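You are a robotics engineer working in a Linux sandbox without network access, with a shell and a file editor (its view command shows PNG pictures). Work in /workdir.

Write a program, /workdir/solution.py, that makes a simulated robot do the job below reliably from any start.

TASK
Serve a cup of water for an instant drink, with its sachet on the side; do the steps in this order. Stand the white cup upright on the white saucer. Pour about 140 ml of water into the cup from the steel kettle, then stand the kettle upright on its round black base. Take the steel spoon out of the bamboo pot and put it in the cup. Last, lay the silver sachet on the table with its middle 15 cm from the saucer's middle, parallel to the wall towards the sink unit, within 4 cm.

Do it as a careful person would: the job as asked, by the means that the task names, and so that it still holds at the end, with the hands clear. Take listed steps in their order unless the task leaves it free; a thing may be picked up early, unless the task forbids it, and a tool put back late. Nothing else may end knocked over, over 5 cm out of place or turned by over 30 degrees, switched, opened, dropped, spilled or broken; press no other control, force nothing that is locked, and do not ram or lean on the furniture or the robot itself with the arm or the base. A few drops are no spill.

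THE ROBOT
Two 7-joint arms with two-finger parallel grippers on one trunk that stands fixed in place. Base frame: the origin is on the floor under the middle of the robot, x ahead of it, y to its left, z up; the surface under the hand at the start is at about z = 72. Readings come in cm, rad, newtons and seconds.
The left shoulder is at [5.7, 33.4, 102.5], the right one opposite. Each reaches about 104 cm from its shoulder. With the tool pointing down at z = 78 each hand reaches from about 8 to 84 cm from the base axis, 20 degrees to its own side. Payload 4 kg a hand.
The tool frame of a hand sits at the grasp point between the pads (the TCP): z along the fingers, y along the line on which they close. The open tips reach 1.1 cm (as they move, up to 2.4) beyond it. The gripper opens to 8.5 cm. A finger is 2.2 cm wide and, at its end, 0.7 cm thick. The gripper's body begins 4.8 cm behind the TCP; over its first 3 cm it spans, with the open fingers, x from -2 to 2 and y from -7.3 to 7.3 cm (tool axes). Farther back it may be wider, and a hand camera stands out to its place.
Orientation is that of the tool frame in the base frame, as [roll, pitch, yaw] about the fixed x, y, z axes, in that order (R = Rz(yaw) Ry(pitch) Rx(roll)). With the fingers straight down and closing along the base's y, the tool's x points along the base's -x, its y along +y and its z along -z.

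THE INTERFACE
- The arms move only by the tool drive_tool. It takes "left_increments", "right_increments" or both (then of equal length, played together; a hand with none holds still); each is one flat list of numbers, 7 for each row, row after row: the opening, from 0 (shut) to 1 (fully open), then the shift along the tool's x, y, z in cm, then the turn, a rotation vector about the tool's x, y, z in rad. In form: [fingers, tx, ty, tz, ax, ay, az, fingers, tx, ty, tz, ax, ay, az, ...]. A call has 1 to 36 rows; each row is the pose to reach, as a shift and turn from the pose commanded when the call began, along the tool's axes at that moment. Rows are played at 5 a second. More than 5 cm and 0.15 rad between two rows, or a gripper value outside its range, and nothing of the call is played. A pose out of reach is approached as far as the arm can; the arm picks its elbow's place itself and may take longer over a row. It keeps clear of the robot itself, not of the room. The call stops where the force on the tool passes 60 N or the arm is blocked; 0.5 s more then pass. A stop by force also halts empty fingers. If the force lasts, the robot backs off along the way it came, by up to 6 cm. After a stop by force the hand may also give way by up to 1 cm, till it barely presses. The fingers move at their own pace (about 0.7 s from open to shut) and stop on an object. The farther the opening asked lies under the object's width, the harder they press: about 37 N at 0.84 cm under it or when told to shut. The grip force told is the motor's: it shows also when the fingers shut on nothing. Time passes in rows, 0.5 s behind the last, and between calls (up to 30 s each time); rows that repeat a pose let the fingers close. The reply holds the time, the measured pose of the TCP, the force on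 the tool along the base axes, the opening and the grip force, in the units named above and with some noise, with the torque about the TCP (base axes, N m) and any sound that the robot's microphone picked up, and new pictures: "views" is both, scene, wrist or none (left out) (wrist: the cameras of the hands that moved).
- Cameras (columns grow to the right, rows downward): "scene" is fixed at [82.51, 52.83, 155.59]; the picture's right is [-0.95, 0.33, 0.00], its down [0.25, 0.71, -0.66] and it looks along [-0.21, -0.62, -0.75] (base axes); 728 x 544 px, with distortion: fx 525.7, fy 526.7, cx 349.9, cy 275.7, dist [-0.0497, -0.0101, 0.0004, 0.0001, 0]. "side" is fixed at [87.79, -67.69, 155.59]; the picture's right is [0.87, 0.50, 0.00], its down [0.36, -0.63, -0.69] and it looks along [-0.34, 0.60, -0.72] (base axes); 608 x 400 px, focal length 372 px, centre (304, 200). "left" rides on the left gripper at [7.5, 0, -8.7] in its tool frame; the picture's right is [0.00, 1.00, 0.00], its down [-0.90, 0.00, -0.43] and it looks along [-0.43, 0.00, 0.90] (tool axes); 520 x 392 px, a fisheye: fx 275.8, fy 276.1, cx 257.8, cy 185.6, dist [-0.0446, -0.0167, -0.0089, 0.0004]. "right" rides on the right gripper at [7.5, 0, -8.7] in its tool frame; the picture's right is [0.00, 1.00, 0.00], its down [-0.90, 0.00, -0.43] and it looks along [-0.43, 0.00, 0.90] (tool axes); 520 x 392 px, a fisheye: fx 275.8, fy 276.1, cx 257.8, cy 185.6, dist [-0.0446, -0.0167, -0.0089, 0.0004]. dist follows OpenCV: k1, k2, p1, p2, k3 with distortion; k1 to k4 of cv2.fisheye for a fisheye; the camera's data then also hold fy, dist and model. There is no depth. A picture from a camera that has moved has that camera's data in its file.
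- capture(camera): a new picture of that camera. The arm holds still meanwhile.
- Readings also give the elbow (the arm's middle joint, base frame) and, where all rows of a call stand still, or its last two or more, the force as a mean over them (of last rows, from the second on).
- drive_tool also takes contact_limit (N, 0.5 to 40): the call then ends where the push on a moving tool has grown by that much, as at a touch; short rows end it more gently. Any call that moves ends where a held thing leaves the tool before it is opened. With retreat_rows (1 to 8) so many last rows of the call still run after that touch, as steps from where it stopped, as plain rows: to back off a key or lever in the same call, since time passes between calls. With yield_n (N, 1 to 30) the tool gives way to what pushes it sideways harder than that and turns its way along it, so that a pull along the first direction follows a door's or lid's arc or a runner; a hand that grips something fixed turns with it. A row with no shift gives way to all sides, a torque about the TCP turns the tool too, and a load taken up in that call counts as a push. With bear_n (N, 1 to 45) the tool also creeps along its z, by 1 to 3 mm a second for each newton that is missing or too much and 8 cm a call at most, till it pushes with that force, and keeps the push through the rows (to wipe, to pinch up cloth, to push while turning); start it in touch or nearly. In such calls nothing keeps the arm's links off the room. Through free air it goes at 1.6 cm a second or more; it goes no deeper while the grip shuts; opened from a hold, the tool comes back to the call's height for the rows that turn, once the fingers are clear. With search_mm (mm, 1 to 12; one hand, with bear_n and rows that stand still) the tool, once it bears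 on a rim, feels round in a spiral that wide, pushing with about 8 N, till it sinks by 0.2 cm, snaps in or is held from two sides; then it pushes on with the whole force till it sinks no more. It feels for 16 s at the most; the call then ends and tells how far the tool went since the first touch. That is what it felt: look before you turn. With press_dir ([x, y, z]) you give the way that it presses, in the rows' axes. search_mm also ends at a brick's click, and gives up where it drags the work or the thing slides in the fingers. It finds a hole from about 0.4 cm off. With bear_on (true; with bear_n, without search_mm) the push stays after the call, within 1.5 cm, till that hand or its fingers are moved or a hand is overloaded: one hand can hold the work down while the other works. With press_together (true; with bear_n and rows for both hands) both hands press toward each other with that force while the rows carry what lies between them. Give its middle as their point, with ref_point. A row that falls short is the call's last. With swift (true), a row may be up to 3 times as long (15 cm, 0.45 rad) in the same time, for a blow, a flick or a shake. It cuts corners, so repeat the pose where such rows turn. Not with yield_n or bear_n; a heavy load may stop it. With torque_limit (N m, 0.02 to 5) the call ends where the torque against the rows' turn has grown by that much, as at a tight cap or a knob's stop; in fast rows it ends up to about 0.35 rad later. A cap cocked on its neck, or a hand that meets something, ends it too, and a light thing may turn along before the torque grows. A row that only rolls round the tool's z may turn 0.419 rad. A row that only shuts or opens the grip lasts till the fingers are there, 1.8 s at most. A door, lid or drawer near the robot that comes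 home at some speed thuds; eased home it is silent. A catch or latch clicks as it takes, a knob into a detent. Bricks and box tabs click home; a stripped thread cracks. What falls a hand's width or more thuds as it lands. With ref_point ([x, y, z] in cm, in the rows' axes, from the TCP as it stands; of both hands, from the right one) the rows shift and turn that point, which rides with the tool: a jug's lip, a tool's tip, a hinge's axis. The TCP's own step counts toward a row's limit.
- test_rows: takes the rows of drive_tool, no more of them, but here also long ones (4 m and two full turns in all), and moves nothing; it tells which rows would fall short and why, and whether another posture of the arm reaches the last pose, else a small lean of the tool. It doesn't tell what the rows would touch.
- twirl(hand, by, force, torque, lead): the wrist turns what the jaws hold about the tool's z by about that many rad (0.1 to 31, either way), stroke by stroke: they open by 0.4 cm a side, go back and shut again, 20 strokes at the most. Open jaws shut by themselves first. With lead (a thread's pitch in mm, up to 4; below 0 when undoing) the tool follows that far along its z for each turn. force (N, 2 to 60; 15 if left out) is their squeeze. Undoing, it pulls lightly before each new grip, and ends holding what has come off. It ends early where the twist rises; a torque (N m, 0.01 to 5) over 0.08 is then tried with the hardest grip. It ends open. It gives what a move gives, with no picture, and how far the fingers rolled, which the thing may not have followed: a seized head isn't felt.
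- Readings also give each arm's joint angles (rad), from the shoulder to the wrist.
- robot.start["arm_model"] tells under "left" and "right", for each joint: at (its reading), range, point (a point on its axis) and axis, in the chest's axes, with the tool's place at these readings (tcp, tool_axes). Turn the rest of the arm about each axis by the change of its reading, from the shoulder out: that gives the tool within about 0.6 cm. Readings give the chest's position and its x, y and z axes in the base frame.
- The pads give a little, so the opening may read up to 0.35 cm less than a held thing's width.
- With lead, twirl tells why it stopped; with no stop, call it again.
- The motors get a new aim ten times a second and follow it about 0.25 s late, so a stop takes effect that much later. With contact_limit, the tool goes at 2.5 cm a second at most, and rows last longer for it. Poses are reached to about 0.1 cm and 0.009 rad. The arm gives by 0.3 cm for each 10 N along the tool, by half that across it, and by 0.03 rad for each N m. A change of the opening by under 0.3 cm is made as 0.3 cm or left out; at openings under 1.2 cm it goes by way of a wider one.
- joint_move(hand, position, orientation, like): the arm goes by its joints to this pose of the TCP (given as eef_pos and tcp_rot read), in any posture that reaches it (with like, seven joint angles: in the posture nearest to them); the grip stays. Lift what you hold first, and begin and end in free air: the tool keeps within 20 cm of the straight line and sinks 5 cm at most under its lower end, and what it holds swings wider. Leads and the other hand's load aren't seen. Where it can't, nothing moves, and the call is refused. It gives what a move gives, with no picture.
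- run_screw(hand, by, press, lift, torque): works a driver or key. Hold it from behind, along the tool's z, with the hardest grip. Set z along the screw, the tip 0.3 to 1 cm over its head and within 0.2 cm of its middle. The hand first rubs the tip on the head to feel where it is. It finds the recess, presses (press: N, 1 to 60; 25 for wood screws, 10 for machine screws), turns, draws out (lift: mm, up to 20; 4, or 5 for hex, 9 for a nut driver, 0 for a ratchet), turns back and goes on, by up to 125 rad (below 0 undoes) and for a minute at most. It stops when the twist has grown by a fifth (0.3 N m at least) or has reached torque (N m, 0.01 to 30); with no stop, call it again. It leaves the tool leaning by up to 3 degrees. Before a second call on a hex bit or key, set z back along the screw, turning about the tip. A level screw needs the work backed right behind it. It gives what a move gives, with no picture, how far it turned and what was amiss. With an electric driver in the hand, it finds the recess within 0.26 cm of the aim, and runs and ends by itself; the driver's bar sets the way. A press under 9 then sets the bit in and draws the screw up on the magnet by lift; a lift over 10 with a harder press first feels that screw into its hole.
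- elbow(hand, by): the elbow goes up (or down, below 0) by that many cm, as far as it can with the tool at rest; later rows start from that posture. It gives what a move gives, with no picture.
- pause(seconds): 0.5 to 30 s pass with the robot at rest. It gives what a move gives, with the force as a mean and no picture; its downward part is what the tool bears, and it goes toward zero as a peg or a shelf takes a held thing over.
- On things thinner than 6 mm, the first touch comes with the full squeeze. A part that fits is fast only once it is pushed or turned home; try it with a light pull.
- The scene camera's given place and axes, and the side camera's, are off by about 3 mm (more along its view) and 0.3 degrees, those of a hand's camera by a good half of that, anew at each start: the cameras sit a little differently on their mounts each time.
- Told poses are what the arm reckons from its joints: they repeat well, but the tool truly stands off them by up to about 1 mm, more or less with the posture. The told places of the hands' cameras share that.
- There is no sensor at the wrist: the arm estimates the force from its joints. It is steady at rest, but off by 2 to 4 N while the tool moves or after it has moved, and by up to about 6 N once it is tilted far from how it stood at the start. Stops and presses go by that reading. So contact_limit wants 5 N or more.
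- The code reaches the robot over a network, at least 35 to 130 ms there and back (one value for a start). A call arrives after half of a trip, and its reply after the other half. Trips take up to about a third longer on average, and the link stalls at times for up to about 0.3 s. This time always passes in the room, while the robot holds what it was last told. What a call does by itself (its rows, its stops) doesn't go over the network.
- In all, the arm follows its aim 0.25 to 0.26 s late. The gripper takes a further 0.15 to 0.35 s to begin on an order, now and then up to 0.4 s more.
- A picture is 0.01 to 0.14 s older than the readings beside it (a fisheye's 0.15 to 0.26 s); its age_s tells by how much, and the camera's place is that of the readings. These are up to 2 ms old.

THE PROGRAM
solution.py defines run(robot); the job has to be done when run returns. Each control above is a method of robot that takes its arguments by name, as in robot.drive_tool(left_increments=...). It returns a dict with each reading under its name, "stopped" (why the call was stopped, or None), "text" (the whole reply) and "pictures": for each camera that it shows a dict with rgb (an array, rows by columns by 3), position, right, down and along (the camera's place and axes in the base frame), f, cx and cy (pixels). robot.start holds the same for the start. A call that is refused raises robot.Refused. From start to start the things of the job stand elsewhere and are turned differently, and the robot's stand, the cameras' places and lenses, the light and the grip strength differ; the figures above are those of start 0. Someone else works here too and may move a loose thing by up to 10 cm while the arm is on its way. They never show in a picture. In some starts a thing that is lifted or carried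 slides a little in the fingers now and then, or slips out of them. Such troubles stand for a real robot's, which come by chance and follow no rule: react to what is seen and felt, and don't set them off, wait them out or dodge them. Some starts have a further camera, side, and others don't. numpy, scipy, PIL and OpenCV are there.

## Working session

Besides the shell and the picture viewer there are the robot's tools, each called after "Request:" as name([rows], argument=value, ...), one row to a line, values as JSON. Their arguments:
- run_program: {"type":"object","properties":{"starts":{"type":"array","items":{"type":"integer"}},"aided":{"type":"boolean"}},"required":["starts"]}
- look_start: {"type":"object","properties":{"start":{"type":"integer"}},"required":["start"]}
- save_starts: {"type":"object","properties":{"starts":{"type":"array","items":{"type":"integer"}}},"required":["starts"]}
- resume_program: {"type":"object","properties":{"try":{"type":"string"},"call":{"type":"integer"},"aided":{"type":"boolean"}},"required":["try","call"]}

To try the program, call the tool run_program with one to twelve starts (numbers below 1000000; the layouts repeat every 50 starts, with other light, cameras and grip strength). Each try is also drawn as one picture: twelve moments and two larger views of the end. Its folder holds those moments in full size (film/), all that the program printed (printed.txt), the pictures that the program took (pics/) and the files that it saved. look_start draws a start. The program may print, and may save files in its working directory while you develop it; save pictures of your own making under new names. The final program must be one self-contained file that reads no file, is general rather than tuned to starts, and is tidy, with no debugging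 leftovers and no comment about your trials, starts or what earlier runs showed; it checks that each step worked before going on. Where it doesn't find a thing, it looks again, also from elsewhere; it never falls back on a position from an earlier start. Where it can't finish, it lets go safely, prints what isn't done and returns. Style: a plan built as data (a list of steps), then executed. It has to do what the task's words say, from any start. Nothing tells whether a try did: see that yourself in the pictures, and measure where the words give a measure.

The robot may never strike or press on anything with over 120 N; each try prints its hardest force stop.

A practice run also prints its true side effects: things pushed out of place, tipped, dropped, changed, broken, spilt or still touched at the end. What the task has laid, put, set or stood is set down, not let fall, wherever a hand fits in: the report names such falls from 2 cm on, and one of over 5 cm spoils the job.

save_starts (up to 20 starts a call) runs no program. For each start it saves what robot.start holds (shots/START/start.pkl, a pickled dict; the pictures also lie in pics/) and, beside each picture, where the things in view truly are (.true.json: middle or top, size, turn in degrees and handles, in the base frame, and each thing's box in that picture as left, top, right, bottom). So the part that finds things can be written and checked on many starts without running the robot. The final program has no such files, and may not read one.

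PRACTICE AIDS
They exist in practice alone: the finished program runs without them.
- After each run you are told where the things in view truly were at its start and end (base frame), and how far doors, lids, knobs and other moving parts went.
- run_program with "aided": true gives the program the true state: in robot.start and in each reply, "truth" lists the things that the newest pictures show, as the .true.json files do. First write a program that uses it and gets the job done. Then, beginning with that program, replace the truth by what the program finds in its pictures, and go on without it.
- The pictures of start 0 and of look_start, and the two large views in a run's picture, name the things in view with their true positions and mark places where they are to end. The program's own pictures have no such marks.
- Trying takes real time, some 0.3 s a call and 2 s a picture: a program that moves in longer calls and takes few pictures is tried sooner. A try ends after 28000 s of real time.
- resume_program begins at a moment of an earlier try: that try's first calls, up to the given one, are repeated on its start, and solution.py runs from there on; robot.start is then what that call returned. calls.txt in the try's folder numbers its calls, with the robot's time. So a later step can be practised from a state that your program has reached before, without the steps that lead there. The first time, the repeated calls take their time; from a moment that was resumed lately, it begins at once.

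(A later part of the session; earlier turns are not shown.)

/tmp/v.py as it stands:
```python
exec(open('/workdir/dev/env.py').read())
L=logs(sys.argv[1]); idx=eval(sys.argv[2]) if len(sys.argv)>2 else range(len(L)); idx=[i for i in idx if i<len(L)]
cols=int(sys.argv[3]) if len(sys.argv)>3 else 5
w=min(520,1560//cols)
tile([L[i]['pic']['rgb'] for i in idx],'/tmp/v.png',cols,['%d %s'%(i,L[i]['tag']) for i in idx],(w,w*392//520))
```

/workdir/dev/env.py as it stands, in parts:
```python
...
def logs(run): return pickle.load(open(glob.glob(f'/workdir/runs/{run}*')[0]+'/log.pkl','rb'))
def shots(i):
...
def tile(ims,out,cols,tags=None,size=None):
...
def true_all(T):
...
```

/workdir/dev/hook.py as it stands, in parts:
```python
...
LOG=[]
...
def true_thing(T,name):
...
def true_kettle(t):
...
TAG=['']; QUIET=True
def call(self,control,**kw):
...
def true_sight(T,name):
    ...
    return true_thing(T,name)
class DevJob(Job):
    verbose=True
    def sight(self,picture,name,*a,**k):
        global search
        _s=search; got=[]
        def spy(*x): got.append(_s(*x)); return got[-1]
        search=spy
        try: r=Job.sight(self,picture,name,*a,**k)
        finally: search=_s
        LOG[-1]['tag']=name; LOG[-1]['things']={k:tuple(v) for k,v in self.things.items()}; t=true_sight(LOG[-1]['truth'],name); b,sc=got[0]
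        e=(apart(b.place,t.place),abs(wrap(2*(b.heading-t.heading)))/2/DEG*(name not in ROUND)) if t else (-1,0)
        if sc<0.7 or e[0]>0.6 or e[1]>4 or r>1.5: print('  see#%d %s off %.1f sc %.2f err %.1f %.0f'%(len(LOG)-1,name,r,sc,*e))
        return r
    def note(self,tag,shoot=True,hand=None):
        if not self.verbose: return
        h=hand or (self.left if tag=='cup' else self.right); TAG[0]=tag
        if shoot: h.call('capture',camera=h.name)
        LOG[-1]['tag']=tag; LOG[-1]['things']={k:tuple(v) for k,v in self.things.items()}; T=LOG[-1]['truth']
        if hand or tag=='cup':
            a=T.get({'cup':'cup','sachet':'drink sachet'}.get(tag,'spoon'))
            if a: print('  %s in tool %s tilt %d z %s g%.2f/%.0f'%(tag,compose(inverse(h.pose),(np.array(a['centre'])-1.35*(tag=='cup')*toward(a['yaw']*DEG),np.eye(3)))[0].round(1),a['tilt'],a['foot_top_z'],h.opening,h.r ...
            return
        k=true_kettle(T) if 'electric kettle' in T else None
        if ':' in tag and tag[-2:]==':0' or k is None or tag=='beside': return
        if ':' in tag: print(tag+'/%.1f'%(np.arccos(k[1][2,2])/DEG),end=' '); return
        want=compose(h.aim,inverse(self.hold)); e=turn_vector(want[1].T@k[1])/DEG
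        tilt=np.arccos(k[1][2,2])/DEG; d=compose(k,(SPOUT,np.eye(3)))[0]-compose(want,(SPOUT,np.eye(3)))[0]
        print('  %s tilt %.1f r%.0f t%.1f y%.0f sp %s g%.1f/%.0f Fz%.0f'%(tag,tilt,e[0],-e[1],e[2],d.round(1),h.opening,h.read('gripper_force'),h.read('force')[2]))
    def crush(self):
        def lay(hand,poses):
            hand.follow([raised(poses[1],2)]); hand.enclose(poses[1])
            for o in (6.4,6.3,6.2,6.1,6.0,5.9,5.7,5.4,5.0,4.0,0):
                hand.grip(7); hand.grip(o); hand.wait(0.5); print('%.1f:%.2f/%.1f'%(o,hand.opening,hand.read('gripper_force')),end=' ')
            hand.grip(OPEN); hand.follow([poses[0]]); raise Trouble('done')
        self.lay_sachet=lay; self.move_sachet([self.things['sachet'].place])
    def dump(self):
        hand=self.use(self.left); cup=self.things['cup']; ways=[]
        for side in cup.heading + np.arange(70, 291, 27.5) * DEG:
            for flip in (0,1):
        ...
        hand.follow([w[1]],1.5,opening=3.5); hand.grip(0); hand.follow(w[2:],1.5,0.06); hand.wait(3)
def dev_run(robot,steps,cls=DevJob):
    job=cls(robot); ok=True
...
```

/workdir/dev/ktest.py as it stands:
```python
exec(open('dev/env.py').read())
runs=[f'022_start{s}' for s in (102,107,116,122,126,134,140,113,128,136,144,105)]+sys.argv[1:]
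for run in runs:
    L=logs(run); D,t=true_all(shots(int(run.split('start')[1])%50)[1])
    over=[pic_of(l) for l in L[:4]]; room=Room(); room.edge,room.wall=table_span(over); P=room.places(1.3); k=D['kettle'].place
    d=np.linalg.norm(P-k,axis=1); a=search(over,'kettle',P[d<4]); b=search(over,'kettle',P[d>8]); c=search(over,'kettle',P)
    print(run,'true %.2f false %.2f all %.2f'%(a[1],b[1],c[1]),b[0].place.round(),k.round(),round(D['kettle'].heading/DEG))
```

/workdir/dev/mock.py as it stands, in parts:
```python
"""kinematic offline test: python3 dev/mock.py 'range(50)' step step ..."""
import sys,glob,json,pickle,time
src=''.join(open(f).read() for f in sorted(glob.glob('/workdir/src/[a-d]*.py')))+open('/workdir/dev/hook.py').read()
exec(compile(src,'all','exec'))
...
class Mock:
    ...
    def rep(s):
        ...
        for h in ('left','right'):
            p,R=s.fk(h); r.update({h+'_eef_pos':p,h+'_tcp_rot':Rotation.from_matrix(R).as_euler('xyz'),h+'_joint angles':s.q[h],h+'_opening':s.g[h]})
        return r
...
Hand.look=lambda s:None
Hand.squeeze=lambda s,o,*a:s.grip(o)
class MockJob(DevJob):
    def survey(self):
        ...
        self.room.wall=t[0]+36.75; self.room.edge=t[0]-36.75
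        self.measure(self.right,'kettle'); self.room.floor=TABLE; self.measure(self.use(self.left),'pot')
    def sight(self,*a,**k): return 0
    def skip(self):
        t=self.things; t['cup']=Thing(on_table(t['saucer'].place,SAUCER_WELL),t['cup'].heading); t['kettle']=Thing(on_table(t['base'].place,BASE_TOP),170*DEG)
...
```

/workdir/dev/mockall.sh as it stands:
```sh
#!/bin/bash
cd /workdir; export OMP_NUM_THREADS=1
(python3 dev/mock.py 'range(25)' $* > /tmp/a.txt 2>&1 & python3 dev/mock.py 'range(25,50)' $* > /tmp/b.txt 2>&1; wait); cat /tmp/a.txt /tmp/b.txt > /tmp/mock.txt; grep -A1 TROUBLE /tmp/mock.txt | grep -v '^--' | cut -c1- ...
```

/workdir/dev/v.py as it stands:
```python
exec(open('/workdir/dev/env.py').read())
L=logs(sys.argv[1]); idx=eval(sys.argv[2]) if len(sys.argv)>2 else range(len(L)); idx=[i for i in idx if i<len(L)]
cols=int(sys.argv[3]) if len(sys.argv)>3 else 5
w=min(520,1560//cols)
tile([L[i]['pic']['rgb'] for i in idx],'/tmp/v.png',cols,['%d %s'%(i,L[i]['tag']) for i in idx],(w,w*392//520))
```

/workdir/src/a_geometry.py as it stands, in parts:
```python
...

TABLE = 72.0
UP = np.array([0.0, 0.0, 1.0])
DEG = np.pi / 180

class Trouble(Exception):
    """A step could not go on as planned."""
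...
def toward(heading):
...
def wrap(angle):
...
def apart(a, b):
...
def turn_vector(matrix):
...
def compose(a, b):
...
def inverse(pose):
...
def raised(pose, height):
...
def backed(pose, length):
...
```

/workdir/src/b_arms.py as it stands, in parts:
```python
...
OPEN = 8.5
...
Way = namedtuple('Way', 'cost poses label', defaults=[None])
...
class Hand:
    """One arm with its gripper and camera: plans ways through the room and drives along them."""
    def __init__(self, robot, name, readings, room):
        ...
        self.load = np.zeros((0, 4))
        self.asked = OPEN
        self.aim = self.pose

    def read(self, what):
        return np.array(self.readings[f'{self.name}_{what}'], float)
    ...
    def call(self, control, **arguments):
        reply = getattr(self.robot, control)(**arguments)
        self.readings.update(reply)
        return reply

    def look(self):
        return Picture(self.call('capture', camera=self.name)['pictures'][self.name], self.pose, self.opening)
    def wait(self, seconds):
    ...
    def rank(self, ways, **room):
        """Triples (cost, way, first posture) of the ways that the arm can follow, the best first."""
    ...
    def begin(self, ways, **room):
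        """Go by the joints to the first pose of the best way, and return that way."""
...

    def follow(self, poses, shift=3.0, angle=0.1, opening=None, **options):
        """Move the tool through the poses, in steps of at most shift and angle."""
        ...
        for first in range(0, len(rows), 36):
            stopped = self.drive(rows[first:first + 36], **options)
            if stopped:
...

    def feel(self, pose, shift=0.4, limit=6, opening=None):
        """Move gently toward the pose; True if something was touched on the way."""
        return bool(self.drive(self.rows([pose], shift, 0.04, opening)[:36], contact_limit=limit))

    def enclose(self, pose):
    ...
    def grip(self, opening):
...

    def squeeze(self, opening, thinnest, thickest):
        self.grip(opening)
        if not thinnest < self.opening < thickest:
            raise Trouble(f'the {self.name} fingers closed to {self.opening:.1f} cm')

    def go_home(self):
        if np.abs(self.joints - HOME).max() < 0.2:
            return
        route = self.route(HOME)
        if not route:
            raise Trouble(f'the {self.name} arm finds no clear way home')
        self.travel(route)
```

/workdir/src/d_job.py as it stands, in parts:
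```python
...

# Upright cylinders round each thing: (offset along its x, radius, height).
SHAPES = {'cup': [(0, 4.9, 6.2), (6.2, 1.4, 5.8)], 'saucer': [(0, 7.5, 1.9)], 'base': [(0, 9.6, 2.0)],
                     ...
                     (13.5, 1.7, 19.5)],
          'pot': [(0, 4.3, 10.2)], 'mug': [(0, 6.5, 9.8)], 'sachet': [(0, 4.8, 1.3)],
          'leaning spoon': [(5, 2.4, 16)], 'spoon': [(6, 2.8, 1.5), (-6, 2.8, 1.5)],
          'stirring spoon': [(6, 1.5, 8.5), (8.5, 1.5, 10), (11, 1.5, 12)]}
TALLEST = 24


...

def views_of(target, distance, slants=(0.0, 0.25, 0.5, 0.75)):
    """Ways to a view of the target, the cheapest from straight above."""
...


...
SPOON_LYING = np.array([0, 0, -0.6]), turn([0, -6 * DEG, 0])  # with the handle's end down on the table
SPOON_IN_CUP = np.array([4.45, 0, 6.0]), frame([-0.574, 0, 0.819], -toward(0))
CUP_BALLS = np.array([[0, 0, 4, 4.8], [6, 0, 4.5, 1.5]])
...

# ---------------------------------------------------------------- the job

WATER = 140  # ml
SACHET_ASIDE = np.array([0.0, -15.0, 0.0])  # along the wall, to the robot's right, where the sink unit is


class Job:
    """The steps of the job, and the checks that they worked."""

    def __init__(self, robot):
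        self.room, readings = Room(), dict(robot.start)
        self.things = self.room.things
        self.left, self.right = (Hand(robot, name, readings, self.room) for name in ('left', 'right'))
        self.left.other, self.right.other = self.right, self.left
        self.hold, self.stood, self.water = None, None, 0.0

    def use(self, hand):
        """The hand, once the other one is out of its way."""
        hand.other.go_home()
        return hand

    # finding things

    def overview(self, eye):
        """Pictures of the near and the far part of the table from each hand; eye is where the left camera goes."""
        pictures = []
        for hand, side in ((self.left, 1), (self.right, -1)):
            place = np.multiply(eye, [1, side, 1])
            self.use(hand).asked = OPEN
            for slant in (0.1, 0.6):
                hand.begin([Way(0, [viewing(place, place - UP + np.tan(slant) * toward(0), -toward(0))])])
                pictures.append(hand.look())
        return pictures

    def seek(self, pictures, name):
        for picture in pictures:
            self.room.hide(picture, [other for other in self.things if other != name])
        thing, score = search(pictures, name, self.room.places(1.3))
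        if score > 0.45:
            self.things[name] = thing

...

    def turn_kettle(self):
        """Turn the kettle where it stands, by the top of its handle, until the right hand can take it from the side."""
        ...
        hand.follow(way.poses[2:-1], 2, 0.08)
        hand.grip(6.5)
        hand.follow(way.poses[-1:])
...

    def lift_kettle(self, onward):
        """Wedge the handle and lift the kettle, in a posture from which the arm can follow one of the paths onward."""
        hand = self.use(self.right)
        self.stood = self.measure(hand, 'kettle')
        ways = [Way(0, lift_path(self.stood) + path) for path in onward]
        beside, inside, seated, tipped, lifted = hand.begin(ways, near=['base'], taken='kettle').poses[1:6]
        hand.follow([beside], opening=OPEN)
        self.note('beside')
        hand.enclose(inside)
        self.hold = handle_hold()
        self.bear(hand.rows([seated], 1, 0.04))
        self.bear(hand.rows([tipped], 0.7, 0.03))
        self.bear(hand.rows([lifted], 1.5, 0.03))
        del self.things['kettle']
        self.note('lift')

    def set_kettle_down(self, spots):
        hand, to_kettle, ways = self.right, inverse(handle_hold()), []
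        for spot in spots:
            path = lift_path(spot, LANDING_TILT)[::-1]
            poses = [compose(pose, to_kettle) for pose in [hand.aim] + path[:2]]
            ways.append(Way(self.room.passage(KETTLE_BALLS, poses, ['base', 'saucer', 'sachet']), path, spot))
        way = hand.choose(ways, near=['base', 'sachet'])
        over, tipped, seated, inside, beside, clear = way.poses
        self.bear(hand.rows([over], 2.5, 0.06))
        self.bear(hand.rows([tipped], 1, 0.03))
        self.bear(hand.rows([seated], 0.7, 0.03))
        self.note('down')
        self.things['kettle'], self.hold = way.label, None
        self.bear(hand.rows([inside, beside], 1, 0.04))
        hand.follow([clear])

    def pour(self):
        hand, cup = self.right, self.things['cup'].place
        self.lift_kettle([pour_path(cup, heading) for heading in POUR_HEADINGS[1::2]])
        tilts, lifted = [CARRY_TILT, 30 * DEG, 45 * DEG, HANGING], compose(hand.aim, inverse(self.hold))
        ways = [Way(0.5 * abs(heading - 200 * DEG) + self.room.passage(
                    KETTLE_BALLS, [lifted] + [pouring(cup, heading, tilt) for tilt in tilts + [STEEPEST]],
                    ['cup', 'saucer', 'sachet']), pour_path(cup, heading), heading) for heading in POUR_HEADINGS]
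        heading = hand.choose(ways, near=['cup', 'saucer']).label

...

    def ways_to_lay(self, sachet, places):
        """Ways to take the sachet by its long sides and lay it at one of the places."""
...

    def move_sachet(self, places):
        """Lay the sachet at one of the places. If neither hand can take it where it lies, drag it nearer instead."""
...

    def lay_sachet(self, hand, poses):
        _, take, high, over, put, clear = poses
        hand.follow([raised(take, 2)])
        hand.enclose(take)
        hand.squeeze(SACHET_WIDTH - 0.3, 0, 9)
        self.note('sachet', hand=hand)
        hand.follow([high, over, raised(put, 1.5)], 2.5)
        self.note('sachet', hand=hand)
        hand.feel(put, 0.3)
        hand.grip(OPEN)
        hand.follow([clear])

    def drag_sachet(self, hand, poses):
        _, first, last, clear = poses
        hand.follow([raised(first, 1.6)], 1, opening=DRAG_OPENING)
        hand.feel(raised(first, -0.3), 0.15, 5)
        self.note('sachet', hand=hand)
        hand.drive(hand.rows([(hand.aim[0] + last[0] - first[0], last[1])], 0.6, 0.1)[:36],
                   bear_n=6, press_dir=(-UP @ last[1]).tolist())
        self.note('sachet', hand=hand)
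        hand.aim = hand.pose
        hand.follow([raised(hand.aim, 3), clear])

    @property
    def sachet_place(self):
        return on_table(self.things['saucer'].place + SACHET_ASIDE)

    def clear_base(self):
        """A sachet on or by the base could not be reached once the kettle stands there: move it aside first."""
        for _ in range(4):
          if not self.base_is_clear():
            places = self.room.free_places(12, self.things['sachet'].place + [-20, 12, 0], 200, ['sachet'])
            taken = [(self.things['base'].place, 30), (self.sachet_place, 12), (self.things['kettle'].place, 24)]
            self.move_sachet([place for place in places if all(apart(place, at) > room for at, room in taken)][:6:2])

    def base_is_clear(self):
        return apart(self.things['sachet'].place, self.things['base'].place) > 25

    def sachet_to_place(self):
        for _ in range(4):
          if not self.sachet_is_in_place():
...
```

```bash
cd /workdir && sed -i "s/for l in L\[:4\]\]/for l in [l for l in L if l['tag'] in ('over','survey')][:4]]/" dev/ktest.py; export OMP_NUM_THREADS=1; python3 dev/ktest.py 024_start4 024_start1; python3 dev/v.py 025_start4 'range(21,31)' 5
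```

```text
022_start102 true 0.83 false 0.52 all 0.83 [ 72. -28.  72.] [ 41. -30.  72.] 54
022_start107 true 0.80 false 0.54 all 0.80 [ 65. -26.  72.] [ 38. -29.  72.] 44
022_start116 true 0.80 false 0.47 all 0.80 [ 79. -16.  72.] [ 43. -33.  72.] -15
022_start122 true 0.81 false 0.49 all 0.81 [ 57. -55.  72.] [ 40. -31.  72.] -149
022_start126 true 0.78 false 0.46 all 0.78 [ 76. -23.  72.] [ 53. -39.  72.] -106
022_start134 true 0.82 false 0.43 all 0.82 [ 78. -22.  72.] [ 48. -33.  72.] 57
022_start140 true 0.86 false 0.47 all 0.86 [ 71. -24.  72.] [ 51. -16.  72.] -59
022_start113 true 0.87 false 0.64 all 0.87 [ 66. -31.  72.] [ 52. -27.  72.] -170
022_start128 true 0.79 false 0.47 all 0.79 [ 73. -24.  72.] [ 49. -40.  72.] 59
022_start136 true 0.76 false 0.45 all 0.76 [ 71. -23.  72.] [ 54. -32.  72.] 173
022_start144 true 0.64 false 0.46 all 0.64 [ 78. -17.  72.] [ 61. -36.  72.] -139
022_start105 true 0.84 false 0.54 all 0.84 [ 68. -25.  72.] [ 44. -30.  72.] 64
024_start4 true 0.77 false 0.58 all 0.77 [ 75. -31.  72.] [ 53. -36.  72.] 53
024_start1 true 0.78 false 0.44 all 0.78 [ 73. -22.  72.] [ 44. -39.  72.] -30
```

View /tmp/v.png

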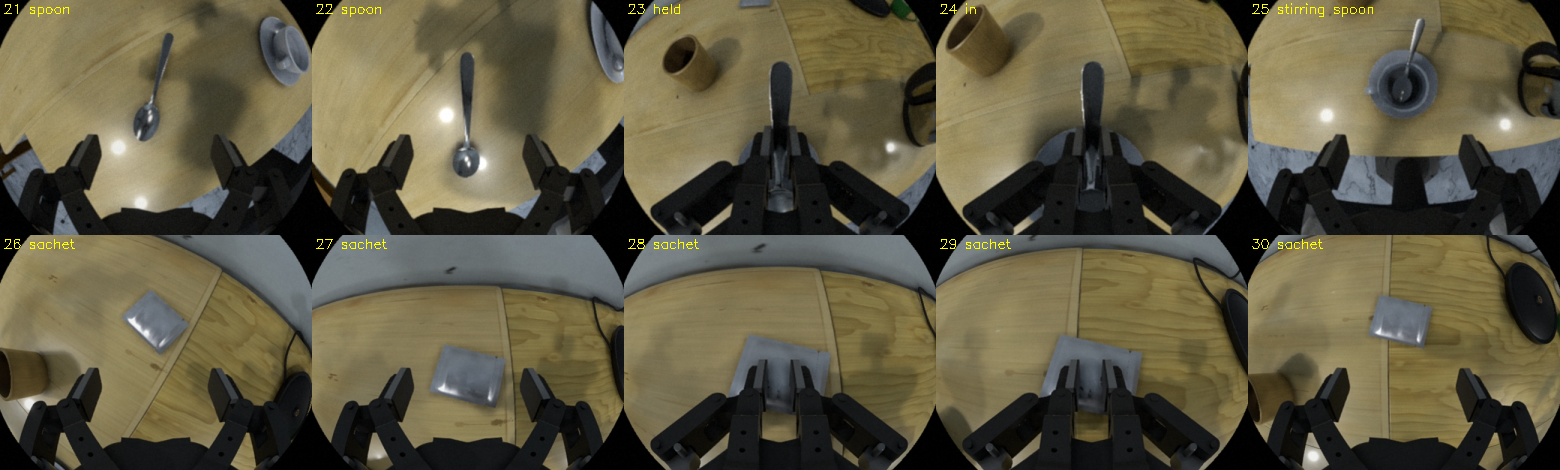

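```bash
cd /workdir
cat > /tmp/l.py <<'E'
exec(open('/workdir/dev/env.py').read())
from collections import defaultdict
S=defaultdict(list)
for i in range(50):
    s,T=shots(i); D,t=true_all(T)
    for n,a in T.items(): S[n].append([*(np.array(a.get('centre',a.get('top')))-t),*(a.get('size',[0,0,0])+[0])[:3]])
for n,v in S.items(): v=np.array(v); print(n,len(v),v.mean(0).round(1),v.std(0)[:2].round(1))
ims=[]
for run,i in (('024_start4',3),('024_start4',4),('024_start1',3)):
    ims.append(logs(run)[i]['pic']['rgb'])
tile(ims,'/tmp/v.png',3)
E
python3 /tmp/l.py
```

```text
cup 50 [-20.7  41.1   3.   12.1   9.4   6. ] [ 8.5 10.6]
saucer 50 [-18.7  14.6   0.9  14.7  14.3   1.8] [7.8 5.8]
electric kettle 50 [-20.5 -19.   10.9  23.5  16.6  21.7] [5.1 8.5]
kettle base 50 [ 20.  -14.9   1.6   3.    3.    0.2] [4.8 6.3]
spoon 50 [ 1.  30.1  7.9 17.6  3.8  1.4] [0. 0.]
drink sachet 50 [11.2  9.7  0.5  6.5  1.   7. ] [10.4 10.9]
pale worktable top 50 [  0.    0.    0.  145.   73.5   0. ] [0. 0.]
kettle lid 50 [-20.7 -19.   20.6   0.    0.    0. ] [5.9 8.2]
kettle switch 50 [-20.2 -19.   21.7   0.    0.    0. ] [ 7.  10.9]
bamboo pot 35 [ 2.3 29.   5.   8.3  8.3 10. ] [0. 0.]
tear strip 9 [-2.8  3.5  0.5  6.5  0.9  1.2] [ 6.9 12.6]
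```

View /tmp/v.png

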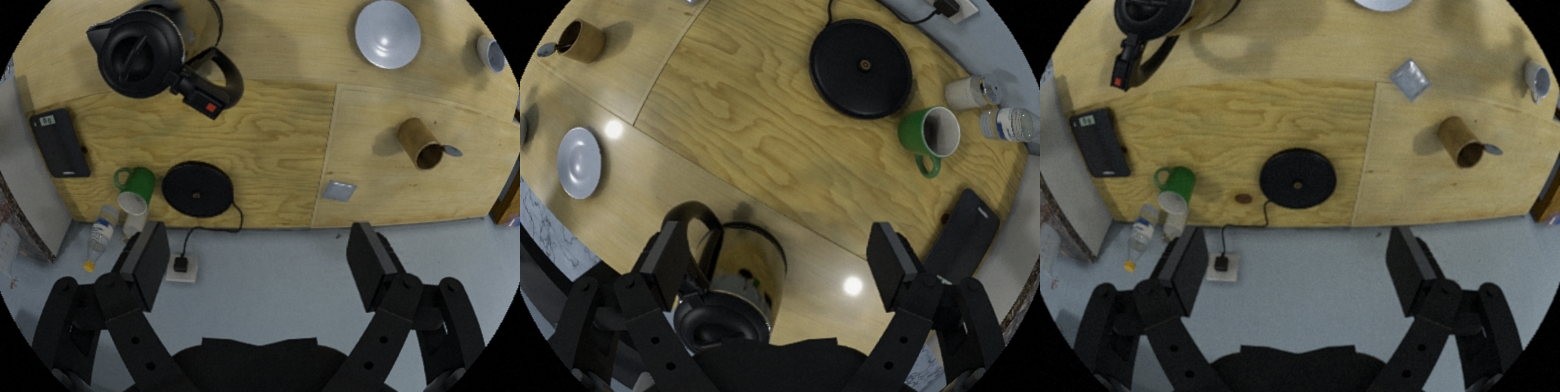

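```bash
cd /workdir && python3 - <<'E'
s=open('src/b_arms.py').read()
s=s.replace("""        self.asked = OPEN
        self.aim = self.pose

""","""        self.asked, self.aim, self.taken_at = OPEN, self.pose, None

""")
s=s.replace("""        reply = getattr(self.robot, control)(**arguments)
        self.readings""","""        try:
            reply = getattr(self.robot, control)(**arguments)
        except self.robot.Refused as refusal:
            raise Trouble(f'{control} was refused: {refusal}') from None
        self.readings""")
s=s.replace("""    def follow(self, poses, shift=3.0, angle=0.1, opening=None, **options):""","""    def follow(self, poses, shift=3.0, angle=0.1, opening=None):""").replace("self.drive(rows[first:first + 36], **options)","self.drive(rows[first:first + 36])")
s=s.replace("""    def feel(self, pose, shift=0.4, limit=6, opening=None):
        \"\"\"Move gently toward the pose; True if something was touched on the way.\"\"\"
        return bool(self.drive(self.rows([pose], shift, 0.04, opening)[:36], contact_limit=limit))
""","""    def feel(self, pose, shift, limit=6):
        \"\"\"Move gently toward the pose; True if something was touched on the way.\"\"\"
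        return bool(self.drive(self.rows([pose], shift, 0.04)[:36], contact_limit=limit))
""")
old=s[s.index("    def squeeze("):s.index("    def go_home")]
s=s.replace(old,'''    def squeeze(self, opening, thinnest, thickest):
        self.grip(opening)
        if not thinnest < self.opening < thickest:
            raise Trouble(f'the {self.name} fingers closed to {self.opening:.1f} cm')
        self.taken_at = self.aim

    def release(self, opening):
        self.grip(opening)
        self.taken_at = None

    def let_go(self):
        """Put what the fingers still hold back where they took it, and draw the hand away."""
        if self.taken_at and self.opening > 0.25 and self.read('gripper_force') > 1:
            lift = max(2.0, self.aim[0][2] - self.taken_at[0][2])
            self.follow([raised(self.aim, 1), raised(self.taken_at, lift + 1), raised(self.taken_at, 2)], 2)
            self.feel(self.taken_at, 0.3)
        self.release(min(OPEN, self.opening + 2))
        if self.aim[0][2] < TABLE + TALLEST:
            self.drive(self.rows([backed(self.aim, 7), raised(backed(self.aim, 7), 4)], 1.5, 0.1))

''')
open('src/b_arms.py','w').write(s)
s=open('src/a_geometry.py').read()
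s=s.replace("TABLE = 72.0\n","TABLE = 72.0\nTALLEST = 24.0  # nothing on the table stands higher\n")
open('src/a_geometry.py','w').write(s)

s=open('src/d_job.py').read()
head=s[:s.index("# ---------------------------------------------------------------- the job")]
head=head.replace("TALLEST = 24\n","").replace("'mug': [(0, 6.5, 9.8)],","'mug': [(0, 6.5, 9.8), (13, 4.5, TALLEST)],")
head=head.replace("# Upright cylinders round each thing: (offset along its x, radius, height).","# Upright cylinders round each thing: (offset along its x, radius, height). The mug's include the bottles behind it.")
head=head.replace("def views_of(target, distance, slants=(0.0, 0.25, 0.5, 0.75)):","def views_of(target, distance, slants):")
head=head.replace("SPOON_IN_CUP = np.array([4.45, 0, 6.0])","SPOON_IN_CUP = np.array([4.7, 0, 6.4])")
sach=s[s.index("    def ways_to_lay("):s.index("    def move_sachet(")]
kettle=s[s.index("    def turn_kettle("):s.index("    def lift_kettle(")].replace("hand.grip(6.5)","hand.release(6.5)")
body='''# ---------------------------------------------------------------- the job

WATER = 140  # ml
SACHET_ASIDE = np.array([0.0, -15.0, 0.0])  # along the wall, to the robot's right, where the sink unit is
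LOOKOUTS = ([46.0, 22.0, 122.0], [40.0, 12.0, 124.0], [54.0, 30.0, 120.0])


class Job:
    """The actions that the job is made of, and the checks that they worked."""

    def __init__(self, robot):
        self.room, readings = Room(), dict(robot.start)
        self.things = self.room.things
        self.left, self.right = (Hand(robot, name, readings, self.room) for name in ('left', 'right'))
        self.left.other, self.right.other = self.right, self.left
        self.hold, self.stood, self.water = None, None, 0.0

    def use(self, hand):
        """The hand, once the other one is out of its way."""
        hand.other.go_home()
        return hand

    def let_go(self):
        if self.hold:
            self.set_kettle_down([self.stood])
        self.left.let_go()
        self.right.let_go()

    def withdraw(self):
        self.left.go_home()
        self.right.go_home()

    # finding things

    def overview(self, eye):
        """Pictures of the near and the far part of the table from each hand; eye is where the left camera goes."""
        pictures = []
        for hand, side in ((self.left, 1), (self.right, -1)):
            place = np.multiply(eye, [1, side, 1])
            self.use(hand).asked = OPEN
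            for slant in (0.1, 0.6):
                hand.begin([Way(0, [viewing(place, place - UP + np.tan(slant) * toward(0), -toward(0))])])
                pictures.append(hand.look())
        return pictures

    def seek(self, pictures, name):
        for picture in pictures:
            self.room.hide(picture, [other for other in self.things if other != name])
        thing, score = search(pictures, name, self.room.places(1.3))
        if score > 0.45:
            self.things[name] = thing

    def sight(self, picture, name, reach=12, least=0.55):
        """Find the thing near where it is believed to be. Returns how far off that was, or infinity."""
        place = self.things[name].place
        self.room.hide(picture, [other for other, thing in self.things.items() if apart(thing.place, place) > 6])
        thing, score = search([picture], name, place + spread(np.arange(-reach, reach + 0.1, min(1, reach / 2)), [0])[0])
        if score < least:
            return np.inf
        self.things[name] = thing
        return apart(thing.place, place)

    def close_up(self, hand, name, **doubt):
        """Look at the thing from close above, and if need be from aside. True once it is seen where it should be."""
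        for slants in ((0, 0.25, 0.5, 0.75), (0.35, 0.6, 0.85)):
            self.use(hand).asked = OPEN
            hand.begin(views_of(self.things[name].place + min(21, max(top for *_, top in SHAPES[name])) * UP, 24, slants))
            if self.sight(hand.look(), name, **doubt) < 3:
                return True
        return False

    def measure(self, hand, name):
        """The thing as it stands now. If it isn't where it was, look over the table again, from other places."""
        for eye in (None, *LOOKOUTS[1:]):
            if eye:
                self.seek(self.overview(eye), name)
            if name in self.things and self.close_up(hand, name):
                return self.things[name]
        raise Trouble(f'the {name} is not to be found')

    def confirm(self, hand, name):
        """A last look before the fingers go round the thing."""
        believed = self.things[name]
        if self.sight(hand.look(), name, least=0.3) > 1.2:
            raise Trouble(f'the {name} has moved')
        self.things[name] = believed

    def survey(self):
        pictures = self.overview(LOOKOUTS[0])
        self.room.edge, self.room.wall = table_span(pictures)
        for name in ('mug', 'saucer', 'cup', 'kettle', 'base', 'pot', 'sachet'):
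            self.seek(pictures, name)
        self.measure(self.right, 'kettle')
        self.room.floor = TABLE
        for name in ('saucer', 'cup', 'base', 'sachet'):
            if name not in self.things:
                self.measure(self.right if name == 'base' else self.left, name)
        self.spoon_is_in_pot()

    def all_is_found(self):
        return all(name in self.things for name in ('saucer', 'cup', 'kettle', 'base', 'pot', 'leaning spoon', 'sachet'))

    # the cup

    def find_rim(self, picture):
        """Place the cup by its rim, which shows against the saucer too; False if that isn't in the picture."""
        place, heading = self.things['cup']
        rim, score = search([picture], 'rim', place + spread(np.arange(-4, 4.1, 0.25), [0])[0])
        if score > 0.22:
            self.things['cup'] = Thing(rim.place, heading)
        return score > 0.22

    def cup_to_saucer(self):
        hand = self.left
        saucer = self.measure(hand, 'saucer')
        if apart(self.things['cup'].place, saucer.place) > 5 or not self.find_rim(hand.look()):
            self.things['cup'] = Thing(on_table(self.things['cup'].place), self.things['cup'].heading)
            self.measure(hand, 'cup')
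        cup, ways = self.things['cup'], []
        for lift in (3, 18):
            there = pose_of(Thing(on_table(saucer.place, SAUCER_WELL), cup.heading))
            path = [pose_of(cup), raised(pose_of(cup), lift), raised(there, lift), raised(there, 6), there]
            cost = 0.1 * lift + self.room.passage(CUP_BALLS, path, ['cup', 'saucer'])
            for side, flip in product(np.arange(70, 291, 27.5) * DEG, (0, 1)):
                hold = compose(pose_of(Thing(np.zeros(3), side + np.pi / 2)), pinch([0, -4.45, 6], 0, flip, 0.7, 2.1))
                poses = [compose(pose, hold) for pose in [raised(path[0], 12)] + path]
                ways.append(Way(cost, poses, toward(cup.heading + side)))
        way = hand.begin(ways, near=['cup', 'saucer'], opening=3.5)
        _, take, high, over, lookout, put = way.poses
        hand.follow([raised(take, 6)])
        if not self.find_rim(hand.look()) or apart(self.things['cup'].place, cup.place) > 1:
            raise Trouble('the cup has moved')
        hand.follow([raised(take, 4)], opening=3.5)
        hand.enclose(take)
        hand.squeeze(0, 0.3, 1.4)
        hand.follow([high, over, lookout], 2.5)
        self.things['cup'] = Thing(on_table(saucer.place, SAUCER_WELL), cup.heading)
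        if not 1.5 < self.sight(hand.look(), 'saucer', least=0.35) < np.inf:
            self.things['saucer'] = saucer
        put = put[0] + self.things['saucer'].place - saucer.place - CUP_SWING * way.label, put[1]
        hand.follow([raised(put, 3), raised(put, 1.8)], 2)
        hand.feel(raised(put, -1), 0.3)
        hand.release(3)
        self.things['cup'] = Thing(on_table(self.things['saucer'].place, SAUCER_WELL), cup.heading)
        hand.follow([raised(hand.aim, 3), raised(hand.aim, 12)], 2)

    def cup_is_on_saucer(self):
        saucer = self.measure(self.left, 'saucer')
        return self.find_rim(self.left.look()) and apart(self.things['cup'].place, saucer.place) < 1.3

    # the kettle

'''+kettle+'''    def lift_kettle(self, onward):
        """Wedge the handle and lift the kettle, in a posture from which the arm can follow one of the paths onward."""
        hand = self.right
        self.stood = self.measure(hand, 'kettle')
        ways = [Way(0, lift_path(self.stood) + path) for path in onward]
        beside, inside, seated, tipped, lifted = hand.begin(ways, near=['base'], taken='kettle').poses[1:6]
        hand.follow([beside], opening=OPEN)
        self.confirm_handle()
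        hand.enclose(inside)
        unloaded, self.hold = hand.read('force')[2], handle_hold()
        self.bear(hand.rows([seated], 1, 0.04))
        self.bear(hand.rows([tipped], 0.7, 0.03))
        self.bear(hand.rows([lifted], 1.5, 0.03))
        del self.things['kettle']
        if unloaded - hand.read('force')[2] < 5:
            raise Trouble('the kettle did not come up with the hand')

    def confirm_handle(self):
        self.right.look()

    def set_kettle_down(self, spots):
        hand, to_kettle, ways = self.right, inverse(handle_hold()), []
        self.things.pop('kettle', None)
        for spot in spots:
            path = lift_path(spot, LANDING_TILT)[::-1]
            poses = [compose(pose, to_kettle) for pose in [hand.aim] + path[:2]]
            ways.append(Way(self.room.passage(KETTLE_BALLS, poses, ['base', 'saucer', 'sachet']), path, spot))
        way = hand.choose(ways, near=['base', 'sachet']) if len(ways) > 1 else ways[0]
        over, tipped, seated, inside, beside, clear = way.poses
        self.bear(hand.rows([over], 2.5, 0.06))
        self.bear(hand.rows([tipped], 1, 0.03))
        self.bear(hand.rows([seated], 0.7, 0.03))
        self.things['kettle'], self.hold = way.label, None
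        self.bear(hand.rows([inside, beside], 1, 0.04))
        hand.follow([clear])

    def watch_cup(self, heading):
        """Bring the left camera to where it sees into the cup, beside the kettle."""
        cup, to_kettle = self.things['cup'].place, inverse(self.hold)
        self.right.load = np.c_[KETTLE_BALLS[:, :3] @ to_kettle[1].T + to_kettle[0], KETTLE_BALLS[:, 3]]
        try:
            self.left.begin([Way(abs(abs(side) - 110 * DEG), [viewing(cup + 16 * toward(heading + side) + 22 * UP, cup + 4 * UP, UP)])
                             for side in np.r_[-170:-69:20, 70:171:20] * DEG])
        finally:
            self.right.load = np.zeros((0, 4))

    def fill(self, tilt_to):
        """Tip the kettle little by little until the camera sees enough water in the cup."""
        tilt, water = DRY, 0
        tilt_to(tilt, pace=0.02)
        empty = self.left.look()
        self.find_rim(empty)
        seen = self.things['cup'].place
        while water < WATER - 10 and tilt < STEEPEST:
            tilt += DEG * (0.35 if water else 0.7)
            tilt_to(tilt)
            water = max(water, water_in(self.left.look(), empty, seen))
        tilt_to(DRY, pace=0.05)
        self.right.wait(0.7)
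        self.water = water_in(self.left.look(), empty, seen)

    def pour(self):
        hand, cup = self.right, self.things['cup'].place
        self.lift_kettle([pour_path(cup, heading) for heading in POUR_HEADINGS[1::2]])
        tilts, lifted = [CARRY_TILT, 30 * DEG, 45 * DEG, HANGING], compose(hand.aim, inverse(self.hold))
        ways = [Way(0.5 * abs(heading - 200 * DEG) + self.room.passage(
                    KETTLE_BALLS, [lifted] + [pouring(cup, heading, tilt) for tilt in tilts + [STEEPEST]],
                    ['cup', 'saucer', 'sachet']), pour_path(cup, heading), heading) for heading in POUR_HEADINGS]
        heading = hand.choose(ways, near=['cup', 'saucer']).label

        def tilt_to(*angles, pace=0.04):
            self.carry([pouring(cup, heading, angle) for angle in angles], 2, pace)

        tilt_to(*tilts[:2], pace=0.06)
        self.watch_cup(heading)
        tilt_to(*tilts[2:])
        self.change_hold(pouring(cup, heading, HANGING), True)
        try:
            self.fill(tilt_to)
        finally:
            tilt_to(HANGING)
            self.change_hold(pouring(cup, heading, HANGING), False)
            tilt_to(*tilts[2::-1], pace=0.05)
            self.left.go_home()
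        self.set_kettle_down([self.stood])

    def cup_is_filled(self):
        return True

    def kettle_to_base(self):
        if apart(self.things['kettle'].place, self.things['base'].place) > 12:
            self.measure(self.right, 'base')
        base = on_table(self.things['base'].place, BASE_TOP)
        spots = [Thing(base, heading) for heading in np.arange(90, 231, 10) * DEG]
        self.lift_kettle([lift_path(spot, LANDING_TILT)[::-1] for spot in spots[::2]])
        self.set_kettle_down(spots)

    def kettle_is_on_base(self):
        return apart(self.measure(self.right, 'kettle').place, self.things['base'].place) < 1.3

    # the spoon

    def spoon_is_in_pot(self):
        self.things['leaning spoon'] = self.measure(self.left, 'pot')
        if not self.close_up(self.left, 'leaning spoon', reach=1.5):
            del self.things['leaning spoon']
        return 'leaning spoon' in self.things

    def spoon_from_pot(self):
        """The spoon stands bowl up. Take it by the bowl and lay it flat, so that it can be taken by the handle."""
        if not self.spoon_is_in_pot():
            return
        hand, ways = self.left, []
        standing = compose(pose_of(self.things['leaning spoon']), SPOON_IN_POT)
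        places = self.room.free_places(13, self.things['pot'].place + [-18, 16, 0], 5)
        for (order, place), heading in product(enumerate(places), np.arange(0, 360, 45) * DEG):
            lying = Thing(place, heading)
            flat = compose(pose_of(lying), SPOON_LYING)
            path = [standing, raised(standing, 12), raised(flat, 16), flat]
            cost = 0.2 * order + self.room.passage(SPOON_BALLS, path[1:], ['leaning spoon'])
            for lean, flip in ((30 * DEG, 0), (42 * DEG, 0), (45 * DEG, 1), (60 * DEG, 1)):
                poses = [compose(pose, pinch([6, 0, 1.1], lean, flip, 3.6, 0.9)) for pose in path]
                ways.append(Way(cost + lean, [above(poses[0], 0)] + poses, lying))
                ways[-1].poses[0] = backed(poses[0], 7)
        way = hand.begin(ways, near=['pot'], taken='leaning spoon', opening=6.5)
        _, take, out, over, put = way.poses
        hand.follow([backed(take, 3)], opening=6.5)
        hand.enclose(take)
        hand.squeeze(0, 2.8, 4.2)
        del self.things['leaning spoon']
        hand.follow([out, over, raised(put, 2.5)], 2.5)
        hand.feel(put, 0.3)
        hand.release(5.5)
        self.things['spoon'] = way.label
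        hand.follow([raised(hand.aim, 10)])

    def spoon_to_cup(self):
        hand, ways = self.left, []
        self.things.pop('stirring spoon', None)
        self.cup_is_on_saucer()
        cup, lying = self.things['cup'], pose_of(self.measure(hand, 'spoon'))
        for heading in cup.heading + np.arange(45, 316, 30) * DEG:
            resting = compose(pose_of(Thing(cup.place, heading)), SPOON_IN_CUP)
            path = [lying, raised(lying, 14), raised(resting, 9), resting]
            end = cup.place + 11 * toward(heading)
            cost = self.room.passage(SPOON_BALLS, path[1:], ['spoon', 'cup', 'saucer']) + sum(
                0.3 * max(0, 20 - apart(end, place)) for place in (self.sachet_place, self.things['sachet'].place))
            for flip in (0, 1):
                poses = [compose(pose, pinch([-2.6, 0, 0], 0, flip, 1, 0)) for pose in path]
                ways.append(Way(cost, [raised(poses[0], 12)] + poses, heading))
        way = hand.begin(ways, near=['cup', 'saucer'], taken='spoon', opening=3)
        _, take, high, over, put = way.poses
        hand.follow([raised(take, 7)])
        self.confirm(hand, 'spoon')
        hand.follow([raised(take, 2)], opening=2.6)
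        hand.follow([raised(take, 0.8)], 0.6)
        hand.feel(raised(take, -0.4), 0.12, 5)
        hand.squeeze(0, 0.25, 1.8)
        del self.things['spoon']
        hand.follow([high, over, raised(put, 4)], 2.5)
        hand.feel(put, 0.4)
        hand.release(2.5)
        self.things['stirring spoon'] = Thing(cup.place, way.label)
        hand.follow([backed(hand.aim, 10)], 2)

    def spoon_is_in_cup(self):
        self.things.setdefault('stirring spoon', self.things['cup'])
        if not self.close_up(self.left, 'stirring spoon', reach=1):
            del self.things['stirring spoon']
        return 'stirring spoon' in self.things

    # the sachet

    @property
    def sachet_place(self):
        return on_table(self.things['saucer'].place + SACHET_ASIDE)

    @property
    def sachet_hands(self):
        return [self.right, self.left][::1 if self.things['sachet'].place[1] < 5 else -1]

    def measure_sachet(self):
        return self.measure(self.sachet_hands[0], 'sachet')

'''+sach+'''    def lay_sachet(self, hand, poses):
        _, take, high, over, put, clear = poses
        hand.follow([raised(take, 2)])
        hand.enclose(take)
        hand.squeeze(SACHET_WIDTH - 0.3, 0, 9)
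        hand.follow([high, over, raised(put, 1.5)], 2.5)
        hand.feel(put, 0.3)
        hand.release(OPEN)
        hand.follow([clear])

    def drag_sachet(self, hand, poses):
        _, first, last, clear = poses
        hand.follow([raised(first, 1.6)], 1, opening=DRAG_OPENING)
        hand.feel(raised(first, -0.3), 0.15, 5)
        hand.drive(hand.rows([(hand.aim[0] + last[0] - first[0], last[1])], 0.6, 0.1)[:36],
                   bear_n=6, press_dir=(-UP @ last[1]).tolist())
        hand.aim = hand.pose
        hand.follow([raised(hand.aim, 3), clear])

    def move_sachet(self, places):
        """Lay the sachet at one of the places. If neither hand can take it where it lies, drag it nearer instead."""
        sachet = self.things['sachet']
        for ways, opening, move in ((self.ways_to_lay(sachet, places), OPEN, self.lay_sachet),
                                    (self.ways_to_drag(sachet, places[0]), DRAG_OPENING, self.drag_sachet)):
            room = dict(near=['base'], taken='sachet', opening=opening)
            for hand in self.sachet_hands:
                if self.use(hand).rank(ways, **room):
                    way = hand.begin(ways, **room)
                    hand.follow([above(way.poses[1], 6)], opening=OPEN)
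                    self.confirm(hand, 'sachet')
                    move(hand, way.poses)
                    self.things['sachet'] = way.label
                    return
        raise Trouble('the sachet is out of reach')

    def clear_base(self):
        """A sachet on or by the base could not be reached once the kettle stands there: move it aside first."""
        if not self.base_is_clear():
            places = self.room.free_places(12, self.things['sachet'].place + [-20, 12, 0], 200, ['sachet'])
            taken = [(self.things['base'].place, 30), (self.sachet_place, 12), (self.things['kettle'].place, 24)]
            self.move_sachet([place for place in places if all(apart(place, at) > room for at, room in taken)][:6:2])

    def base_is_clear(self):
        return apart(self.measure_sachet().place, self.things['base'].place) > 25

    def sachet_to_place(self):
        self.measure_sachet()
        self.move_sachet([self.sachet_place])

    def sachet_is_in_place(self):
        return apart(self.measure_sachet().place, self.sachet_place) < 2


# ---------------------------------------------------------------- the plan

Step = namedtuple('Step', 'aim actions check tries')

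PLAN = [
    Step('find the things', [Job.survey], Job.all_is_found, 2),
    Step('make room at the kettle\\'s base', [Job.clear_base], Job.base_is_clear, 4),
    Step('stand the cup on the saucer', [Job.cup_to_saucer], Job.cup_is_on_saucer, 4),
    Step('pour the water into the cup', [Job.turn_kettle, Job.pour], Job.cup_is_filled, 4),
    Step('stand the kettle on its base', [Job.kettle_to_base], Job.kettle_is_on_base, 4),
    Step('put the spoon in the cup', [Job.spoon_from_pot, Job.spoon_to_cup], Job.spoon_is_in_cup, 4),
    Step('lay the sachet beside the saucer', [Job.sachet_to_place], Job.sachet_is_in_place, 6),
]


def carry_out(job, step):
    """Try the step until its check passes. After trouble the hands let go, and the next try starts from a new look."""
    for _ in range(step.tries):
        try:
            for action in step.actions:
                action(job)
        except Trouble as trouble:
            print(f'Trouble while trying to {step.aim}: {trouble}.')
            job.let_go()
        try:
            if step.check(job):
                return True
        except Trouble as trouble:
            print(f'Could not check the step "{step.aim}": {trouble}.')
    return False


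def run(robot):
    job, left = Job(robot), list(PLAN)
    try:
        while left and carry_out(job, left[0]):
            left.pop(0)
        job.withdraw()
    except Trouble as trouble:
        print(f'Stopped: {trouble}.')
    print('Not done: ' + '; '.join(step.aim for step in left) + '.' if left else 'The cup is served.')
'''
body=body.replace("""                ways.append(Way(cost + lean, [above(poses[0], 0)] + poses, lying))
                ways[-1].poses[0] = backed(poses[0], 7)
""","""                ways.append(Way(cost + lean, [backed(poses[0], 7)] + poses, lying))
""")
open('src/d_job.py','w').write(head+body)

s=open('dev/hook.py').read()
a=s.index("class DevJob(Job):")
s=s[:a]+'''class DevJob(Job):
    verbose=True
    def sight(self,picture,name,*a,**k):
        global search
        _s=search; got=[]
        def spy(*x): got.append(_s(*x)); return got[-1]
        search=spy
        try: r=Job0.sight(self,picture,name,*a,**k)
        finally: search=_s
        LOG[-1]['tag']=name; LOG[-1]['things']={k:tuple(v) for k,v in self.things.items()}; t=true_sight(LOG[-1]['truth'],name); b,sc=got[0]
        e=(apart(b.place,t.place),abs(wrap(2*(b.heading-t.heading)))/2/DEG*(name not in ROUND)) if t else (-1,0)
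        if sc<k.get('least',0.55)+0.1 or e[0]>0.6 or e[1]>5 or r>1.5: print('  see#%d %s off %.1f sc %.2f err %.1f %.0f'%(len(LOG)-1,name,r,sc,*e))
        return r
    def find_rim(self,picture):
        r=Job0.find_rim(self,picture); LOG[-1]['tag']='rim'; LOG[-1]['things']={k:tuple(v) for k,v in self.things.items()}; t=true_thing(LOG[-1]['truth'],'cup')
        if not r or t and apart(t.place,self.things['cup'].place)>0.4: print('  rim#%d'%(len(LOG)-1),r,t and self.things['cup'].place-t.place)
        return r
    def confirm_handle(self):
        try: Job0.confirm_handle(self)
        finally: LOG[-1]['tag']='beside'; LOG[-1]['things']={k:tuple(v) for k,v in self.things.items()}
    def fill(self,tilt_to):
        self.note('pinch'); TAG[0]='fill'; Job0.fill(self,tilt_to); TAG[0]='back'; print('  water %.0f'%self.water,' '.join(WLOG[-7:])); WLOG.clear()
    def note(self,tag):
        if not self.verbose: return
        h=self.right; h.call('capture',camera=h.name); LOG[-1]['tag']=tag; T=LOG[-1]['truth']
        k=true_kettle(T) if 'electric kettle' in T else None
        if k is None: return
        want=compose(h.aim,inverse(self.hold)); e=turn_vector(want[1].T@k[1])/DEG
        tilt=np.arccos(k[1][2,2])/DEG; d=compose(k,(SPOUT,np.eye(3)))[0]-compose(want,(SPOUT,np.eye(3)))[0]
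        print('  %s r%.0f t%.1f y%.0f sp %s g%.1f/%.0f'%(tag,e[0],-e[1],e[2],d.round(1),h.opening,h.read('gripper_force')))
    def crush(self):
        def lay(hand,poses):
            hand.follow([raised(poses[1],2)]); hand.enclose(poses[1])
            for o in CRUSH:
                hand.grip(7); hand.grip(o); hand.wait(0.5); print('%.1f:%.2f/%.1f'%(o,hand.opening,hand.read('gripper_force')),end=' ')
            hand.grip(OPEN); hand.follow([poses[0]])
        self.lay_sachet=lay; self.move_sachet([self.measure_sachet().place])
'''+s[s.index("    def dump(self):"):s.index("def dev_run")]+'''CRUSH=(6.4,6.3,6.2,6.1,6.0,5.9,5.7,5.4,5.0,4.0,0)
Job0=Job; WLOG=[]; _water_in=water_in
def water_in(*a):
    w=_water_in(*a); WLOG.append('%.0f'%w); return w
_run=run
def dev_run(robot,steps,cls=DevJob):
    """steps: digits = plan steps, words = methods"""
    job=cls(robot); ok=True
    try:
        for s in steps:
            TAG[0]=s
            if s.isdigit():
                st=PLAN[int(s)]; st=st._replace(actions=[getattr(cls,a.__name__) for a in st.actions],check=getattr(cls,st.check.__name__))
                if not carry_out(job,st): raise Trouble('step failed')
                continue
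            r=getattr(job,s)()
            if r is not None and not r: print(s,r)
    except Trouble as e: print('TROUBLE in',s,e); ok=False
    except Exception: traceback.print_exc(file=__import__('sys').stdout); ok=False
    if LOG: pickle.dump(LOG,open('log.pkl','wb'))
    return job,ok
'''
open('dev/hook.py','w').write(s)
s=open('dev/mock.py').read()
s=s.replace("self.measure(self.use(self.left),'pot')","self.measure(self.left,'pot')")
s=s.replace("    def sight(self,*a,**k): return 0\n","""    def sight(self,p,name,*a,**k):
        if name=='leaning spoon': self.things[name]=Thing(self.things['pot'].place,142*DEG); return np.inf if 'spoon' in self.things else 0
        return 0
    def confirm_handle(self): pass
    def fill(self,t): t(DRY); t(72*DEG); t(DRY); self.water=140
""")
s=s.replace("r.update({h+'_eef_pos'","r.update({h+'_force':[0,0,-20.0*(p[2]>92)],h+'_gripper_force':0,h+'_eef_pos'")
s=s.replace("Hand.squeeze=lambda s,o,*a:s.grip(o)","Hand.squeeze=lambda s,o,*a:s.grip(o)")
open('dev/mock.py','w').write(s)
E
echo "0 1 2 3 4 5 6 withdraw" > dev/steps; sed -i 's/grep -A1 TROUBLE/grep -iE "trouble|DIAG"/' dev/mockall.sh; N=40 dev/mockall.sh $(cat dev/steps)
```

```text
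8: 170 200 201 Trouble while trying to put the spoon in the cup: left hand: fell short.
  DIAG left ways 96 finite 96 ranked 317 reachable 332 [9]
  DIAG left ways 96 finite 96 ranked 230 reachable 226 [9]
Trouble while trying to put the spoon in the cup: left hand: fell short.
12: layl50 210   DIAG left ways 20 finite 20 ranked 0 reachable 0 None
Trouble while trying to put the spoon in the cup: the left arm finds no clear way.
17: layr36 -80 200   DIAG left ways 20 finite 20 ranked 0 reachable 0 None
Trouble while trying to put the spoon in the cup: the left arm finds no clear way.
31: 69 200 453 Trouble while trying to put the spoon in the cup: left hand: fell short.
  DIAG left ways 96 finite 96 ranked 278 reachable 294 [9]
  DIAG left ways 96 finite 96 ranked 290 reachable 288 [9]
Trouble while trying to put the spoon in the cup: left hand: fell short.
49: -109 200 83 Trouble while trying to put the spoon in the cup: left hand: fell short.
  DIAG left ways 96 finite 96 ranked 277 reachable 290 [9]
  DIAG left ways 96 finite 96 ranked 266 reachable 263 [9]
Trouble while trying to put the spoon in the cup: left hand: fell short.
bad []
bad []
mean sim 348.7 max 404
```

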